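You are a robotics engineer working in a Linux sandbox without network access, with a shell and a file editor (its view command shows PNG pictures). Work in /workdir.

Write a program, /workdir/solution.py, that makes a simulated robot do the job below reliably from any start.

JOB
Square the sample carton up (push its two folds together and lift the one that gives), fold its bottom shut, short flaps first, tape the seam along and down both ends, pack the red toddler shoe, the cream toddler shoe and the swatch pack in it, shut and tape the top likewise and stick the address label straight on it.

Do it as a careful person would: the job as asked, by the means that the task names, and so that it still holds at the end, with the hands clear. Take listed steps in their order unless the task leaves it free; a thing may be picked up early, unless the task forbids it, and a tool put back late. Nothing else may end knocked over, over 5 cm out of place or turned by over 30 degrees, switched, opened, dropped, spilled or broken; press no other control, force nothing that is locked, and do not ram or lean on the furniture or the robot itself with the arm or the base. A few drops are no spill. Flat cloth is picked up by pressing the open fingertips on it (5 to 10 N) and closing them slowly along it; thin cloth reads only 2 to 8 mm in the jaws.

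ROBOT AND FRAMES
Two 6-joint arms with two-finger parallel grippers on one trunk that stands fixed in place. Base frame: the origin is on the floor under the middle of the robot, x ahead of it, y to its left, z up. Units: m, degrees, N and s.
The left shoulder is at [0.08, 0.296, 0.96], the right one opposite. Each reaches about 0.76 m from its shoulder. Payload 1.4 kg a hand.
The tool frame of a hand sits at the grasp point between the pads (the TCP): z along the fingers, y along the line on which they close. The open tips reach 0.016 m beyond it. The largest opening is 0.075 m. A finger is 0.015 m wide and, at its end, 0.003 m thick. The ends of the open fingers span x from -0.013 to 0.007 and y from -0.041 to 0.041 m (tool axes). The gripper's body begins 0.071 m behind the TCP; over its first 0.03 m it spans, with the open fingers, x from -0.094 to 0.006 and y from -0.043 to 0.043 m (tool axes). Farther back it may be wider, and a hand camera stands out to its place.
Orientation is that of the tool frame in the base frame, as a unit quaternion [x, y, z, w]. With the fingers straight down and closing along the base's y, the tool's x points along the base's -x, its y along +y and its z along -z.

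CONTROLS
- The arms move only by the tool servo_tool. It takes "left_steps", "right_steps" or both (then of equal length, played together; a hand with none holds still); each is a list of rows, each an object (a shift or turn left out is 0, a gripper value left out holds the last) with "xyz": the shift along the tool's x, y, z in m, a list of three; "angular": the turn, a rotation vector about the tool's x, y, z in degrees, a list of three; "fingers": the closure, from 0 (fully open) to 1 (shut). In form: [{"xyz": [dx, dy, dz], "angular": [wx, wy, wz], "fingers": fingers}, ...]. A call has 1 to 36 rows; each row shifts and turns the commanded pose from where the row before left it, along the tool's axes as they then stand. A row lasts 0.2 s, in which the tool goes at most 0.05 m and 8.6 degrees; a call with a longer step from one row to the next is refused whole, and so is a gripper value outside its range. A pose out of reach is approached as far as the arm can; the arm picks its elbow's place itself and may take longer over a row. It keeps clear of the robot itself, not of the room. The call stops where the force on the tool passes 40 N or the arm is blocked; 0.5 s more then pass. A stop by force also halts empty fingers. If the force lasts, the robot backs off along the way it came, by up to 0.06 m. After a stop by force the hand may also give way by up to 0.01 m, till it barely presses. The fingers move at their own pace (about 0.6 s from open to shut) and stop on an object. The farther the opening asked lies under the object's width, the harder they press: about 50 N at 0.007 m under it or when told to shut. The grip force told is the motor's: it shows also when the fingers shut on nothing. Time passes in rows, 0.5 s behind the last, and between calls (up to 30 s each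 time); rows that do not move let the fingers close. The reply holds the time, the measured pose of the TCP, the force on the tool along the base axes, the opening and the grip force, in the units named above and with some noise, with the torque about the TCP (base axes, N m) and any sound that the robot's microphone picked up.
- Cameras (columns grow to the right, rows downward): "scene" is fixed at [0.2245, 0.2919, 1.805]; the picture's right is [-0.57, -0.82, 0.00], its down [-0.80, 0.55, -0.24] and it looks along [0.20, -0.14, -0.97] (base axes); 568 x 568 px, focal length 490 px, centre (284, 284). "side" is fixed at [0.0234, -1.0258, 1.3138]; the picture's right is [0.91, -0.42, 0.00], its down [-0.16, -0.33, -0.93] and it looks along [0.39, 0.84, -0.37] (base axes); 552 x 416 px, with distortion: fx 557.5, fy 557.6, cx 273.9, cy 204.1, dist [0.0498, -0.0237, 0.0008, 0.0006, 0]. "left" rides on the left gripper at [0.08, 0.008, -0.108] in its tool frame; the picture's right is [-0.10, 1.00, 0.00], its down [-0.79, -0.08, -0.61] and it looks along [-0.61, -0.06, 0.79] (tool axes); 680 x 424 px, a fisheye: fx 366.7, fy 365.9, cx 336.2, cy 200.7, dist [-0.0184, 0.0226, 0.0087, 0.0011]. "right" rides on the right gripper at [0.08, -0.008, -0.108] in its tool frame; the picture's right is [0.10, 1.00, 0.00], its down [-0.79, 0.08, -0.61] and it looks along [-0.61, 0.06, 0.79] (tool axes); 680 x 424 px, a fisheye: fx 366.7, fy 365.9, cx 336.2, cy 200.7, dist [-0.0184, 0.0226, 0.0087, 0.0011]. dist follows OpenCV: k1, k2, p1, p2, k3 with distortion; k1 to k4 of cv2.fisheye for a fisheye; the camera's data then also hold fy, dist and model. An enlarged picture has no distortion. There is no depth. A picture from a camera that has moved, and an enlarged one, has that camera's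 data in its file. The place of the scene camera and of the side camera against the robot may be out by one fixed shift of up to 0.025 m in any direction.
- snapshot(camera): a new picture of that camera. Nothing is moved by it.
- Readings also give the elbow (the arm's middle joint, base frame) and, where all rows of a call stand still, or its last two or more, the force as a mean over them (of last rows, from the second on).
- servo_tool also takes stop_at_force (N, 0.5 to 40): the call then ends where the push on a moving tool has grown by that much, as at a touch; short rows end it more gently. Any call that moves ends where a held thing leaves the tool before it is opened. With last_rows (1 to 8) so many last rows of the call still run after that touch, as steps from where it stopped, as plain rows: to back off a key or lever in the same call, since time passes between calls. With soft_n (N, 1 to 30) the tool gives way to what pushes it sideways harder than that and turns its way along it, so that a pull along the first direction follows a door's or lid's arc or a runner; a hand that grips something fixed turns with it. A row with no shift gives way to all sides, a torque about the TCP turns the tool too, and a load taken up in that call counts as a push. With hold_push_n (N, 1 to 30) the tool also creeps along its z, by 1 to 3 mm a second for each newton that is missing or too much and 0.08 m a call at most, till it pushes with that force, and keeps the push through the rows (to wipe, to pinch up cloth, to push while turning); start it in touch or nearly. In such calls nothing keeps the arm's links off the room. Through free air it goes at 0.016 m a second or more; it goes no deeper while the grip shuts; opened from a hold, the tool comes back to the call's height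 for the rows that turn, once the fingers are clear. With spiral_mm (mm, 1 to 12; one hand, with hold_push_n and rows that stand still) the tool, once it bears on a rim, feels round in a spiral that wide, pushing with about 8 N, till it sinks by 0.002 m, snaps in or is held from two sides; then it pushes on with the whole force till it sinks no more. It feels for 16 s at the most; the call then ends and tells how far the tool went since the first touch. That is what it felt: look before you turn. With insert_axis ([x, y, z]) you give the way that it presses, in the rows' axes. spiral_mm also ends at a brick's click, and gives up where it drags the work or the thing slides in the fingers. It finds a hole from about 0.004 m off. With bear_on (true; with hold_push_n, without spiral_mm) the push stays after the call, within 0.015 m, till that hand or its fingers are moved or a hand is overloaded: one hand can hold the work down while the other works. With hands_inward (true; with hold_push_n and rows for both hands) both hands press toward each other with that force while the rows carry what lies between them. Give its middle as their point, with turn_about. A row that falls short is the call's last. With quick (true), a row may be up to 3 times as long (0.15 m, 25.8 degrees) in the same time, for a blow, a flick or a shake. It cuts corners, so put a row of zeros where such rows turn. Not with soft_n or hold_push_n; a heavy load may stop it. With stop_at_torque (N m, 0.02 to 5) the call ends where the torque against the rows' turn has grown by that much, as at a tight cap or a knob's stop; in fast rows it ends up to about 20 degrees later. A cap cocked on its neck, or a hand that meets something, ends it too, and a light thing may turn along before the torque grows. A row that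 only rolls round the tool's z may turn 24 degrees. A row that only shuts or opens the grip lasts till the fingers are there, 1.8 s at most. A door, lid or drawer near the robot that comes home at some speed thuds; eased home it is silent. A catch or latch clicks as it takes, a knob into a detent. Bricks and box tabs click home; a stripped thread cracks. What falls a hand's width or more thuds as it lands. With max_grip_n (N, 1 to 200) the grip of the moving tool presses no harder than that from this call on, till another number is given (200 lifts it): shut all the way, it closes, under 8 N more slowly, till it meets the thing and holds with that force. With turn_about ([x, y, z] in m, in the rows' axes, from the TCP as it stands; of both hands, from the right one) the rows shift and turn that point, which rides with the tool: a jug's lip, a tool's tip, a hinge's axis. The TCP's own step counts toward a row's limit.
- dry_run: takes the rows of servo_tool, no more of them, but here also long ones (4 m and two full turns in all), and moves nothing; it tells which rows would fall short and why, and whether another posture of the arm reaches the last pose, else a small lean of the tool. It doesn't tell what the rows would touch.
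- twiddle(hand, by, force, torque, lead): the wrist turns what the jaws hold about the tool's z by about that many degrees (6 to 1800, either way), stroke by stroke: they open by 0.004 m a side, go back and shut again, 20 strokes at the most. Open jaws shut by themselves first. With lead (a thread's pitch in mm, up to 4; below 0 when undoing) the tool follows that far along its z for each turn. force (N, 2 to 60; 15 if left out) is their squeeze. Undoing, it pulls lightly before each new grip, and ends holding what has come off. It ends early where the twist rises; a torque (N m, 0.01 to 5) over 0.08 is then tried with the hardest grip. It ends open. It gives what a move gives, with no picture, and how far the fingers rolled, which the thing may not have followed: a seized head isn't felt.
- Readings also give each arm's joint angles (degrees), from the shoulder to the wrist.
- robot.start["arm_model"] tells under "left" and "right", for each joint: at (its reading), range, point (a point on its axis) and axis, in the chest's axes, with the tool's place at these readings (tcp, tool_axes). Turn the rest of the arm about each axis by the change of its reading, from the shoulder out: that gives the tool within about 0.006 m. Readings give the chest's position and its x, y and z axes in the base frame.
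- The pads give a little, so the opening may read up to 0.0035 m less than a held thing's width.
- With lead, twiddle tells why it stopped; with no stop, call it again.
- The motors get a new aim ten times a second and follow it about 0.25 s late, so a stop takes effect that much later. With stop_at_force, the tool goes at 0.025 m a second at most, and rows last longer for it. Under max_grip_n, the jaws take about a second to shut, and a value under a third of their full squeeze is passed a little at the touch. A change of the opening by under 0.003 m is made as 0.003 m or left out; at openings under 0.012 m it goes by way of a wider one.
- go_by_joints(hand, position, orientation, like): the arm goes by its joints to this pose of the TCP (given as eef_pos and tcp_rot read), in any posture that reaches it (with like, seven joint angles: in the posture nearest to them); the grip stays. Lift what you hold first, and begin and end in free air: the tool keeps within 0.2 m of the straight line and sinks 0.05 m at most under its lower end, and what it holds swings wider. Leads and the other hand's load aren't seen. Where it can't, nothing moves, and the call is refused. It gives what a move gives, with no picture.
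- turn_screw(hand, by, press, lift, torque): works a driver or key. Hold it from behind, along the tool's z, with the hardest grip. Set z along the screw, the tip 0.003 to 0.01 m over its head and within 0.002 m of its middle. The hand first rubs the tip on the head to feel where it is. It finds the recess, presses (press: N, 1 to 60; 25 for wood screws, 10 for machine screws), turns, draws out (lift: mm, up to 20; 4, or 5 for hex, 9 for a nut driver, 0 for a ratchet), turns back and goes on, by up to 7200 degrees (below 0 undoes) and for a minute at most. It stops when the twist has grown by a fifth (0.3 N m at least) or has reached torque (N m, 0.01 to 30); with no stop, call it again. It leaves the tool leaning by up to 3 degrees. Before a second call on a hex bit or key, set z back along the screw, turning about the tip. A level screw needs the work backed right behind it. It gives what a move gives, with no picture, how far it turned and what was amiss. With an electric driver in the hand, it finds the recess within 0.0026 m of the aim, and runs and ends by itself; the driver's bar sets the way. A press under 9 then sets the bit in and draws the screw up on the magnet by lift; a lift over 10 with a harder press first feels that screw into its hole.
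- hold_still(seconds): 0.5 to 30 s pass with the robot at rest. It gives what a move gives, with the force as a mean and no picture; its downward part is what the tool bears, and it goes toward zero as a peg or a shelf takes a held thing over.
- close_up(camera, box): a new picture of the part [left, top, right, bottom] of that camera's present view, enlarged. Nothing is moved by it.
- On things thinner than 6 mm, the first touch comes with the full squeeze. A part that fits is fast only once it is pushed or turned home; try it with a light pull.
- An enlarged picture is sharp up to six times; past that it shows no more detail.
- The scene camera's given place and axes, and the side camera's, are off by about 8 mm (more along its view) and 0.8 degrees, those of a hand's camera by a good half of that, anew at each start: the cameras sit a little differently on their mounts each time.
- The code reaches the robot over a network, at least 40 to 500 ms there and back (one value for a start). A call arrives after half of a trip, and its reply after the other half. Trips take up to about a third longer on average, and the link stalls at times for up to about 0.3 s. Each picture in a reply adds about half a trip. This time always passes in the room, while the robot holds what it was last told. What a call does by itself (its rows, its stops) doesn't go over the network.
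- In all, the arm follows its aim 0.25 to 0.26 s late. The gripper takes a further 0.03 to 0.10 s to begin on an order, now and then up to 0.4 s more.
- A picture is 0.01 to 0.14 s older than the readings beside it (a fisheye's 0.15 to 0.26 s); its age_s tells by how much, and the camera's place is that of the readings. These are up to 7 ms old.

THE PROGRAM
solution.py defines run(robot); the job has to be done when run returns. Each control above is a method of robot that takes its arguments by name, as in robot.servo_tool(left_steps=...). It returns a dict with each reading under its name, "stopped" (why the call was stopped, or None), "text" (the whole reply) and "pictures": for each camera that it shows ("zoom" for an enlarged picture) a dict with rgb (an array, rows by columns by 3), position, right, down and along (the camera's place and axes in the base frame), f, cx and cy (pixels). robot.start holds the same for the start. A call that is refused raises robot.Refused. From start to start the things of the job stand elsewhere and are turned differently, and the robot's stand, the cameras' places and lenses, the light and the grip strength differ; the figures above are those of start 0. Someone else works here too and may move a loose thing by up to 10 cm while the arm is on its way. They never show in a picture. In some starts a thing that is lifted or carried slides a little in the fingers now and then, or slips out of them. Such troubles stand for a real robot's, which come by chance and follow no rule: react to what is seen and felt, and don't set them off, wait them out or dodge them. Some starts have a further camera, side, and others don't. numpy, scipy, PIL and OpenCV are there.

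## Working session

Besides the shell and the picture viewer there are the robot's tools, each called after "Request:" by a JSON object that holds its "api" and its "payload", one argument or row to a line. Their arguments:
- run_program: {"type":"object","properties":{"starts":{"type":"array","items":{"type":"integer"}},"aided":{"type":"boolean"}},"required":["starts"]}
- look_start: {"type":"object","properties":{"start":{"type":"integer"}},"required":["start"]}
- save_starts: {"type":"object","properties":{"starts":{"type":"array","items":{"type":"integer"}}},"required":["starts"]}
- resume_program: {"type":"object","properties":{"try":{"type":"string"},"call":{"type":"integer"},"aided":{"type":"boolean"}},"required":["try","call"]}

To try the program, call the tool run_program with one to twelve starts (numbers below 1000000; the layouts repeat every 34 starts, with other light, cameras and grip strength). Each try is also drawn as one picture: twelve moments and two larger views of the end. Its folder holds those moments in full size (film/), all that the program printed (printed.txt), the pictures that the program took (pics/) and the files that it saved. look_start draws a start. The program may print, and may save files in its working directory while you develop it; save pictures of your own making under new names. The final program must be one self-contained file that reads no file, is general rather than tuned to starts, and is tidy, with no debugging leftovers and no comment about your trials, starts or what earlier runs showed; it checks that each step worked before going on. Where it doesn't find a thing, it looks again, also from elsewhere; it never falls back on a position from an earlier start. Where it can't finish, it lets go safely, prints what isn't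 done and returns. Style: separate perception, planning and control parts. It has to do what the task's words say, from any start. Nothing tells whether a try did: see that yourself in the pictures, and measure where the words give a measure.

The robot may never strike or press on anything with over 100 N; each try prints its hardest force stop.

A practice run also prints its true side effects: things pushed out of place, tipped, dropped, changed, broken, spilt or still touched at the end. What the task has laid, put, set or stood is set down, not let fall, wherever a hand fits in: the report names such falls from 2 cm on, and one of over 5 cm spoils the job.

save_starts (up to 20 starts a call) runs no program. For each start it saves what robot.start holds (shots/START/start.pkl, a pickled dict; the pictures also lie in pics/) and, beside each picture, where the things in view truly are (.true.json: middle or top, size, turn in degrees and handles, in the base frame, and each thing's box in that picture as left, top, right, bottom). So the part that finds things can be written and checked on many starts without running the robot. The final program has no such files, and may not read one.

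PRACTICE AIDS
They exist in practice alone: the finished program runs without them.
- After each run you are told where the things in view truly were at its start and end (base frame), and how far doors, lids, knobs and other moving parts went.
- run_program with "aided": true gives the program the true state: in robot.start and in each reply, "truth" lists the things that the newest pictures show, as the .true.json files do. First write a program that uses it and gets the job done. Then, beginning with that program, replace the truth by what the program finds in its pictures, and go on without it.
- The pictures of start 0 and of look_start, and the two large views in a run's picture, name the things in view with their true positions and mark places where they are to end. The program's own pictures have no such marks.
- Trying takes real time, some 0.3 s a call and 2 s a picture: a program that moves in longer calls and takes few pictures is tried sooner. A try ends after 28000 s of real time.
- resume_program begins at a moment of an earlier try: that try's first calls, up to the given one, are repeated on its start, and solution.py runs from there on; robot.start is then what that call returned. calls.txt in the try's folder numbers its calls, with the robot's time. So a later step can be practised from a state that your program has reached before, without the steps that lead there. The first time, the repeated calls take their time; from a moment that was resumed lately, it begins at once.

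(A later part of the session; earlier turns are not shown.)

```bash
cd /workdir && ls . src dev an && wc -l src/* dev/* && cat src/a_geometry.py
```

```text
.:
__pycache__
an
b.sh
dev
last.sh
mk.sh
mont.py
pics
plot.py
runs
shots
solution.py
src
start0
v.sh

an:
c1.py
c2.py
c3.py
c4.py
c5.py
c6.py
c7.py
fake.py
lay.py
log.py
p1.py
s1.py
s2.py
s3.py
s4.py
s5.py
s6.py

dev:
cal.py
cal2.py
e1.py
e10a.py
e11a.py
e2.py
e3.py
e4.py
e5.py
e6.py
e6a.py
e7.py
e7a.py
e8.py
e8a.py
e9a.py
lib.py
pl.py
rec.py
x.py
xlabel.py

src:
a_geometry.py
b_perception.py
d_control.py
  334 src/a_geometry.py
  395 src/b_perception.py
  150 src/d_control.py
   19 dev/cal.py
   16 dev/cal2.py
   18 dev/e1.py
   36 dev/e10a.py
   45 dev/e11a.py
   23 dev/e2.py
   22 dev/e3.py
   24 dev/e4.py
   18 dev/e5.py
   11 dev/e6.py
   26 dev/e6a.py
    2 dev/e7.py
   65 dev/e7a.py
    2 dev/e8.py
   15 dev/e8a.py
   28 dev/e9a.py
  221 dev/lib.py
   29 dev/pl.py
   26 dev/rec.py
   25 dev/x.py
   30 dev/xlabel.py
 1580 total
"""Erects, packs, tapes and labels the sample carton with two soft arms.

Parts: GEOMETRY (frames, arm and work models), PERCEPTION (what the pictures show),
PLANNING (hand paths and their rating), CONTROL (driving the arms) and JOB (the steps and their checks).
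Lengths are in m, angles in degrees, forces in N.
"""
import copy
import itertools
import math
from dataclasses import dataclass, field, replace

import cv2
import numpy as np
from scipy.ndimage import map_coordinates
from scipy.optimize import least_squares
from scipy.spatial.transform import Rotation

# ======================================================================================================
# GEOMETRY
# ======================================================================================================

ZERO = np.zeros(3)
EYE = np.eye(3)
AHEAD, LEFTWARD, UP = EYE
TABLE = 0.74


class Trouble(Exception):
    """A step did not work out."""


def unit(vector):
    vector = np.asarray(vector, float)
    return vector / np.linalg.norm(vector)


def cos_sin(degrees):
    return math.cos(math.radians(degrees)), math.sin(math.radians(degrees))


def wrap(degrees, period=360):
    return (degrees + period / 2) % period - period / 2


def heading_of(vector):
    return math.degrees(math.atan2(vector[1], vector[0]))


def at_height(point, z):
    return np.array([point[0], point[1], z])


def turn(axis, degrees):
    """Rotation matrix about an axis, or a stack of them for an array of angles."""
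    x, y, z = unit(axis)
    cross = np.array([[0, -z, y], [z, 0, -x], [-y, x, 0]])
    angle = np.radians(degrees)[..., None, None]
    return EYE + np.sin(angle) * cross + (1 - np.cos(angle)) * (cross @ cross)


def yaw(degrees):
    c, s = cos_sin(degrees)
    return np.array([[c, -s, 0], [s, c, 0], [0, 0, 1]])


def rotvec(matrix):
    return np.degrees(Rotation.from_matrix(matrix).as_rotvec())


def from_rotvec(degrees):
    return Rotation.from_rotvec(np.radians(degrees)).as_matrix()


def angle_between(first, second):
    return math.degrees(math.acos(np.clip((np.sum(first * second) - 1) / 2, -1, 1)))


def slerp(first, second, share):
    return first @ from_rotvec(rotvec(first.T @ second) * share)


def tool_axes(z, x=None, y=None):
    """Tool orientation with the fingers along z and its x or y axis as near as can be to the one given."""
    z = unit(z)
    x = unit(np.cross(y, z)) if x is None else unit(x - z * np.dot(x, z))
    return np.column_stack([x, np.cross(z, x), z])


@dataclass
class Box:
    centre: np.ndarray
    axes: np.ndarray
    half: tuple

    def distance(self, points):
        """Signed distance of points from the box."""
        beyond = np.abs((points - self.centre) @ self.axes) - self.half
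        return np.linalg.norm(beyond.clip(0), axis=-1) + beyond.max(-1).clip(None, 0)

    def corners(self):
        signs = np.array(list(itertools.product((-1, 1), repeat=3)))
        return self.centre + (signs * self.half) @ self.axes.T


# --- The arms ---

SIDE = {'left': 1, 'right': -1}
JOINT_LOW = np.array([-148, -88, 2, -88, 2, -118.0])
JOINT_HIGH = np.array([173, 118, 175, 88, 178, 118.0])
SHOULDER_OFFSET, UPPER_ARM, FOREARM, FOREARM_CRANK, WRIST_LINK = 0.02, 0.264, 0.25224, 13.76, 0.0739
WRIST_TO_TCP = np.array([0.0441, 0, 0.1664])
TIPS = np.array([0, 0, 0.016])
FULL_OPENING = 0.075


def arm_base(hand):
    return np.array([0.06, 0.3 * SIDE[hand], 0.96])


def forward(hand, joints):
    """TCP, tool axes, elbow and end of the forearm for one or many sets of joint angles."""
    side = SIDE[hand]
    q = np.moveaxis(np.asarray(joints, float), -1, 0)
    swing = turn(UP, -side * q[0])
    out = swing[..., 0]

    def link(pitch):
        pitch = np.radians(pitch)[..., None]
        return out * np.sin(pitch) + UP * np.cos(pitch)

    elbow = arm_base(hand) + out * SHOULDER_OFFSET + UPPER_ARM * link(q[1])
    forearm_end = elbow + FOREARM * link(q[1] + q[2] - FOREARM_CRANK)
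    pitch = q[1] + q[2] + q[3]
    axes = swing @ turn(LEFTWARD, pitch) @ turn(AHEAD, side * (90 - q[4])) @ turn(UP, -side * q[5])
    return forearm_end + WRIST_LINK * link(pitch) + axes @ WRIST_TO_TCP, axes, elbow, forearm_end


def inverse(hand, tcp, axes):
    """Joint angles for one or many tool poses, and how many degrees they keep from the arm's limits."""
    side = SIDE[hand]
    wrist = tcp - axes @ WRIST_TO_TCP - arm_base(hand)
    swing = np.degrees(np.arctan2(wrist[..., 1], wrist[..., 0]))
    local = turn(UP, -swing) @ axes
    x, z = local[..., 0], local[..., 2]
    pitch = (np.arctan2(z[..., 0], z[..., 2]) + np.pi / 4) % (2 * np.pi) - np.pi / 4
    unrolled = np.stack([np.cos(pitch), 0 * pitch, -np.sin(pitch)], -1)
    roll = np.arctan2((x * np.cross(z, unrolled)).sum(-1), (x * unrolled).sum(-1))
    out = np.hypot(wrist[..., 0], wrist[..., 1]) - SHOULDER_OFFSET - WRIST_LINK * np.sin(pitch)
    rise = wrist[..., 2] - WRIST_LINK * np.cos(pitch)
    reach = np.hypot(out, rise)
    bend = np.arccos(np.clip((reach ** 2 - UPPER_ARM ** 2 - FOREARM ** 2) / (2 * UPPER_ARM * FOREARM), -1, 0.998))
    shoulder = np.arctan2(out, rise) - np.arctan2(FOREARM * np.sin(bend), UPPER_ARM + FOREARM * np.cos(bend))
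    elbow = bend + math.radians(FOREARM_CRANK)
    sideways = np.pi / 2 + side * np.arcsin(np.clip(z[..., 1], -1, 1))
    joints = np.degrees(np.stack([0 * roll, shoulder, elbow, pitch - shoulder - elbow, sideways, -side * roll], -1))
    joints[..., 0] = -side * swing
    slack = np.minimum(joints - JOINT_LOW, JOINT_HIGH - joints).min(-1)
    return joints, np.minimum(slack, (UPPER_ARM + FOREARM - 0.003 - reach) * 800)


def jacobian(hand, joints):
    """Motion of the tool (m and rad, base axes) for each radian of each joint."""
    tcp, axes, _, _ = forward(hand, joints + np.vstack([np.zeros(6), np.eye(6) * 0.01]))
    return np.vstack([(tcp[1:] - tcp[0]).T, np.radians(rotvec(axes[1:] @ axes[0].T)).T]) / math.radians(0.01)


@dataclass(frozen=True)
class Aim:
    """Brings the tool's point `at` to `point`, pushing there and bearing a weight that acts at `weight_at`."""
    point: np.ndarray
    axes: np.ndarray
    opening: float = 0.0
    push: np.ndarray = field(default_factory=ZERO.copy)
    at: np.ndarray = field(default_factory=TIPS.copy)
    weight: float = 0.0
    weight_at: np.ndarray = field(default_factory=ZERO.copy)

    @property
    def tcp(self):
        return self.point - self.axes @ self.at

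    def shifted(self, by, **changes):
        return replace(self, point=self.point + by, **changes)

    def toward(self, goal, share):
        start = self.tcp + self.axes @ goal.at
        return replace(goal, point=start + (goal.point - start) * share, axes=slerp(self.axes, goal.axes, share),
                       push=self.push + (goal.push - self.push) * share,
                       weight=self.weight + (goal.weight - self.weight) * share)


# --- The carton ---

LENGTH, WIDTH, HEIGHT, FLAP, BOARD = 0.24, 0.17, 0.101, 0.0855, 0.0036
OPEN, SHUT = (0, 0), (90, 90)


@dataclass(frozen=True)
class Placed:
    """Something that stands on the table; `along` is its long side."""
    centre: np.ndarray
    heading: float

    @property
    def axes(self):
        return yaw(self.heading)

    @property
    def along(self):
        return self.axes[:, 0]

    @property
    def across(self):
        return self.axes[:, 1]

    def spot(self, along, across, z):
        return at_height(self.centre + self.along * along + self.across * across, z)

    def moved(self, dx, dy, turned=0):
        return replace(self, centre=self.centre + (dx, dy, 0), heading=self.heading + turned)

    def block(self, along, across, low, high):
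        """The box that spans these ranges in the thing's own axes, with heights over the table."""
        return Box(self.spot(sum(along) / 2, sum(across) / 2, TABLE + (low + high) / 2), self.axes,
                   ((along[1] - along[0]) / 2, (across[1] - across[0]) / 2, (high - low) / 2))


class FlatCarton(Placed):
    """The carton before it is squared up; `along` runs from the fold that stays down to the one that gives."""
    HALF = (LENGTH + WIDTH) / 2

    def boxes(self):
        half, slot, deep = self.HALF, WIDTH - self.HALF, HEIGHT / 2 + FLAP
        return [self.block((-half, half), (-HEIGHT / 2, HEIGHT / 2), 0.002, 0.011),
                self.block((0.003 - half, -slot - 0.003), (-deep, deep), 0, BOARD),
                self.block((slot + 0.003, half - 0.003), (-deep, deep), 0.010, 0.010 + BOARD)]


@dataclass(frozen=True)
class Carton(Placed):
    """The squared carton; `along` runs from the left hand's end to the right hand's.

    `upper` and `lower` hold the angles of the (short, long) flaps; while the carton lies, `upper` is its near end.
    """
    upper: tuple = OPEN
    lower: tuple = OPEN
    lying: bool = False
    shear: float = 0.0

    @property
    def middle(self):
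        if self.lying:
            return at_height(self.centre, TABLE + WIDTH / 2 * cos_sin(self.shear)[0] + BOARD)
        return at_height(self.centre, TABLE + HEIGHT / 2 + (FLAP if self.lower == OPEN else BOARD / 2))

    @property
    def rim(self):
        """Height of the upper long flaps' creases."""
        return self.middle[2] + HEIGHT / 2

    @property
    def top(self):
        return self.rim + BOARD / 2

    def tipped(self):
        """The carton after a quarter turn in which its near side goes up."""
        if self.lying:
            return replace(self, lying=False)
        return replace(self, lying=True, upper=self.lower, lower=self.upper, shear=0.0)

    def boxes(self):
        side, tube = (UP, -self.across) if self.lying else (self.across, UP)
        side = turn(tube, self.shear) @ side
        panels = []
        for kind, run, size, offset in ((0, side, WIDTH, self.along * (LENGTH + BOARD) / 2),
                                        (1, self.along, LENGTH, side * (WIDTH + BOARD) / 2)):
            crease = HEIGHT / 2 - BOARD * (1 - kind)
            for sign in (1, -1):
                wall = self.middle + sign * offset
                inward = np.cross(tube, run) * (sign if kind == 0 else -sign)
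                panels.append(Box(wall, np.column_stack([run, tube, inward]), (size / 2, crease, BOARD / 2)))
                for end, angles in ((tube, self.upper), (-tube, self.lower)):
                    c, s = cos_sin(angles[kind])
                    out = end * c + inward * s
                    panels.append(Box(wall + end * crease + out * FLAP / 2, np.column_stack([run, out, inward * c - end * s]),
                                      (size / 2 - 0.003, FLAP / 2, BOARD / 2)))
        return panels


# --- The other things ---

class Gun(Placed):
    """The tape gun lying on its side, head first; the points below are taken from its middle."""
    MID_HEIGHT = 0.029
    HANDLE, ROLL, ROLLER = np.array([[-0.0935, -0.0175, 0], [0.026, 0.007, 0], [0.141, -0.050, 0]])
    ROLL_RADIUS, ROLLER_RADIUS = 0.0555, 0.012
    WEIGHT, WEIGHT_AT = 5.4, np.array([0.02, 0, 0])

    @property
    def middle(self):
        return at_height(self.centre, TABLE + self.MID_HEIGHT)

    def handle(self):
        return [Box(self.middle + self.axes @ self.HANDLE, self.axes, (0.0615, 0.0095, 0.014))]

    def boxes(self):
        roll = [Box(self.middle + self.axes @ self.ROLL, yaw(angle), (self.ROLL_RADIUS, 0.023, self.MID_HEIGHT))
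                for angle in (0, 45, 90, 135)]
        return self.handle() + roll + [self.block((0.08, 0.154), (-0.063, 0.0), 0, 0.058)]


class Shoe(Placed):
    SIZE = (0.141, 0.05, 0.045)

    def boxes(self):
        length, width, height = self.SIZE
        return [self.block((-length / 2, length / 2), (-width / 2, width / 2), 0, height)]


class Swatch(Shoe):
    SIZE = (0.075, 0.046, 0.025)


class Label(Placed):
    """The label; on its feeder, `along` points to the end that stands out."""
    HALF = (0.057, 0.038)
    FEEDER_HEIGHT = 0.075

    def sheet(self):
        return [Box(self.centre, self.axes, (*self.HALF, 0.0002))]

    def boxes(self):
        return self.sheet() + [self.block((-0.086, 0.034), (-0.06, 0.06), 0, self.FEEDER_HEIGHT)]
```

```bash
cd /workdir && cat src/d_control.py
```

```text
# ======================================================================================================
# CONTROL
# ======================================================================================================

JOINT_FRICTION = np.array([0.33, 0.9, 0.85, 0.85, 0.8, 0.85])
JOINT_STIFFNESS = np.radians([80, 80, 80, 10, 10, 10.0])
ROWS_PER_CALL, ROW_SHIFT, ROW_TURN = 36, 0.049, 8.5


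class Blocked(Trouble):
    """A move ended before its last row."""


class Arms:
    """Drives the soft arms: each command leads its aim by what joint friction, pushes and loads take away."""

    def __init__(self, robot):
        self.robot = robot
        self.reading = robot.start
        self.heard = ''
        self.error = {hand: (np.zeros(6), ZERO) for hand in SIDE}
        self.command, self.doubt, self.sense, self.aim = {}, {}, {}, {}
        for hand in SIDE:
            self.aim[hand] = Aim(ZERO, EYE, self.opening(hand))
            self._restart(hand)

    def read_pose(self, hand):
        return np.array(self.reading[hand + '_eef_pos']), Rotation.from_quat(self.reading[hand + '_tcp_rot']).as_matrix()

    def pose(self, hand):
        """Pose of the tool, with the measured error of the readings taken out."""
        offsets, shift = self.error[hand]
        tcp, axes, _, _ = forward(hand, self.joints(hand) + offsets)
        return tcp + shift, axes

    def point(self, hand):
        """Where the aimed point of the tool has got to."""
        tcp, axes = self.pose(hand)
        return tcp + axes @ self.aim[hand].at

    def lag(self, hand):
        return self.aim[hand].point - self.point(hand)

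    def joints(self, hand):
        return np.delete(self.reading[hand + '_joint angles'], 2)

    def opening(self, hand):
        return self.reading[hand + '_grip_width']

    def wait(self, seconds):
        self.reading = self.robot.hold_still(seconds=seconds)

    def grip(self, hand, opening, force=200):
        self.aim[hand] = replace(self.aim[hand], opening=opening)
        self.reading = self.robot.servo_tool(**{hand + '_steps': [{'fingers': 1 - opening / FULL_OPENING}]}, max_grip_n=force)

    def settle(self, *hands):
        """Takes out what free hands still lack of their aims."""
        for _ in range(2):
            late = [hand for hand in hands if np.linalg.norm(self.lag(hand)) > 0.0025]
            for hand in late:
                self.doubt[hand] += 3
            if late:
                self.move({hand: [self.aim[hand]] for hand in late})

    def work(self, paths, step=0.012, swing=5):
        """Moves hands that are in touch with something."""
        self.move(paths, step, swing, free=False)

    def move(self, paths, step=0.03, swing=7, free=True):
        """Takes the hands through their lists of aims in step with each other."""
        fine = self._sample(paths, step, swing)
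        leads = {hand: self._lead(hand, aims, free) for hand, aims in fine.items()}
        rows = self._rows(fine, leads)
        self.heard = ''
        for first in range(0, len(next(iter(rows.values()))), ROWS_PER_CALL):
            self._send({hand: steps[first:first + ROWS_PER_CALL] for hand, steps in rows.items()})
        for hand, (commands, expected, sense) in leads.items():
            joints = commands[-1]
            self.aim[hand], self.sense[hand] = fine[hand][-1], sense
            self.doubt[hand] += 0.25
            if free:
                trust = self.doubt[hand] / (self.doubt[hand] + 1)
                self.doubt[hand] *= 1 - trust
                joints = joints + trust * np.clip(self.joints(hand) - expected, -2.5, 2.5)
            self.command[hand] = forward(hand, joints)[:2]

    def _restart(self, hand):
        """Takes up the place where the hand stands as its command."""
        tcp, axes = self.pose(hand)
        self.command[hand], self.doubt[hand], self.sense[hand] = self.read_pose(hand), 9.0, np.zeros(6)
        self.aim[hand] = replace(self.aim[hand], point=tcp + axes @ self.aim[hand].at, axes=axes, push=ZERO)

    def _sample(self, paths, step, swing):
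        fine = {hand: [self.aim[hand]] for hand in paths}
        for index in range(max(len(path) for path in paths.values())):
            legs = {hand: (fine[hand][-1], path[min(index, len(path) - 1)]) for hand, path in paths.items()}
            count = max(max(np.linalg.norm(goal.tcp - start.tcp) / step, angle_between(start.axes, goal.axes) / swing,
                            np.linalg.norm(goal.push - start.push) / 4, abs(goal.weight - start.weight) / 0.5, 1)
                        for start, goal in legs.values())
            count = math.ceil(count - 1e-3)
            for hand, (start, goal) in legs.items():
                fine[hand] += [start.toward(goal, (row + 1) / count) for row in range(count)]
        return fine

    def _lead(self, hand, aims, free):
        """Joint commands for the aims, where the joints should then end, and which way each last turned."""
        offsets, shift = self.error[hand]
        wanted = inverse(hand, np.array([aim.tcp - shift for aim in aims]), np.array([aim.axes for aim in aims]))[0] - offsets
        wanted = wanted.clip(JOINT_LOW + 1, JOINT_HIGH - 1)
        expected, sense, commands = self.joints(hand) if free else wanted[0], self.sense[hand], []
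        for index, aim in enumerate(aims):
            change = wanted[max(index, 1)] - expected
            moving = np.abs(change) > (0.12 if free else 0.03)
            sense = np.where(moving, np.sign(change), sense)
            if index:
                expected = np.where(moving, wanted[index], expected)
            lift = UP * aim.weight
            wrench = np.r_[aim.push + lift, np.cross(aim.axes @ aim.at, aim.push) + np.cross(aim.axes @ aim.weight_at, lift)]
            give = jacobian(hand, wanted[index]).T @ wrench / JOINT_STIFFNESS if wrench.any() else 0
            commands.append(np.clip(expected + JOINT_FRICTION * sense + give, JOINT_LOW + 0.3, JOINT_HIGH - 0.3))
        return np.array(commands), expected, sense

    def _rows(self, fine, leads):
        poses = {hand: list(zip(*forward(hand, lead[0])[:2])) for hand, lead in leads.items()}
        last = {hand: self.command[hand] for hand in fine}
        rows = {hand: [] for hand in fine}
        for index in range(len(next(iter(fine.values())))):
            legs = {hand: (*last[hand], *poses[hand][index]) for hand in fine}
            count = math.ceil(max(max(np.linalg.norm(p1 - p0) / ROW_SHIFT, angle_between(r0, r1) / ROW_TURN, 1)
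                                  for p0, r0, p1, r1 in legs.values()))
            for (hand, (p0, r0, p1, r1)), part in itertools.product(legs.items(), range(1, count + 1)):
                tcp, axes = p0 + (p1 - p0) * part / count, slerp(r0, r1, part / count)
                back = last[hand][1].T
                rows[hand].append({'xyz': (back @ (tcp - last[hand][0])).tolist(), 'angular': rotvec(back @ axes).tolist(),
                                   'fingers': float(np.clip(1 - fine[hand][index].opening / FULL_OPENING, 0, 1))})
                last[hand] = tcp, axes
        return {hand: steps + [{'xyz': [0, 0, 0]}] for hand, steps in rows.items()}

    def _send(self, rows):
        self.reading = self.robot.servo_tool(**{hand + '_steps': steps for hand, steps in rows.items()})
        text = self.reading['text']
        self.heard += ' '.join(line for line in text.splitlines() if 'heard' in line)
        reason = self.reading['stopped'] or next((line for line in text.splitlines() if 'out of reach' in line), None)
        if reason:
            for hand in SIDE if self.reading['stopped'] else rows:
                self._restart(hand)
            raise Blocked(reason)
```

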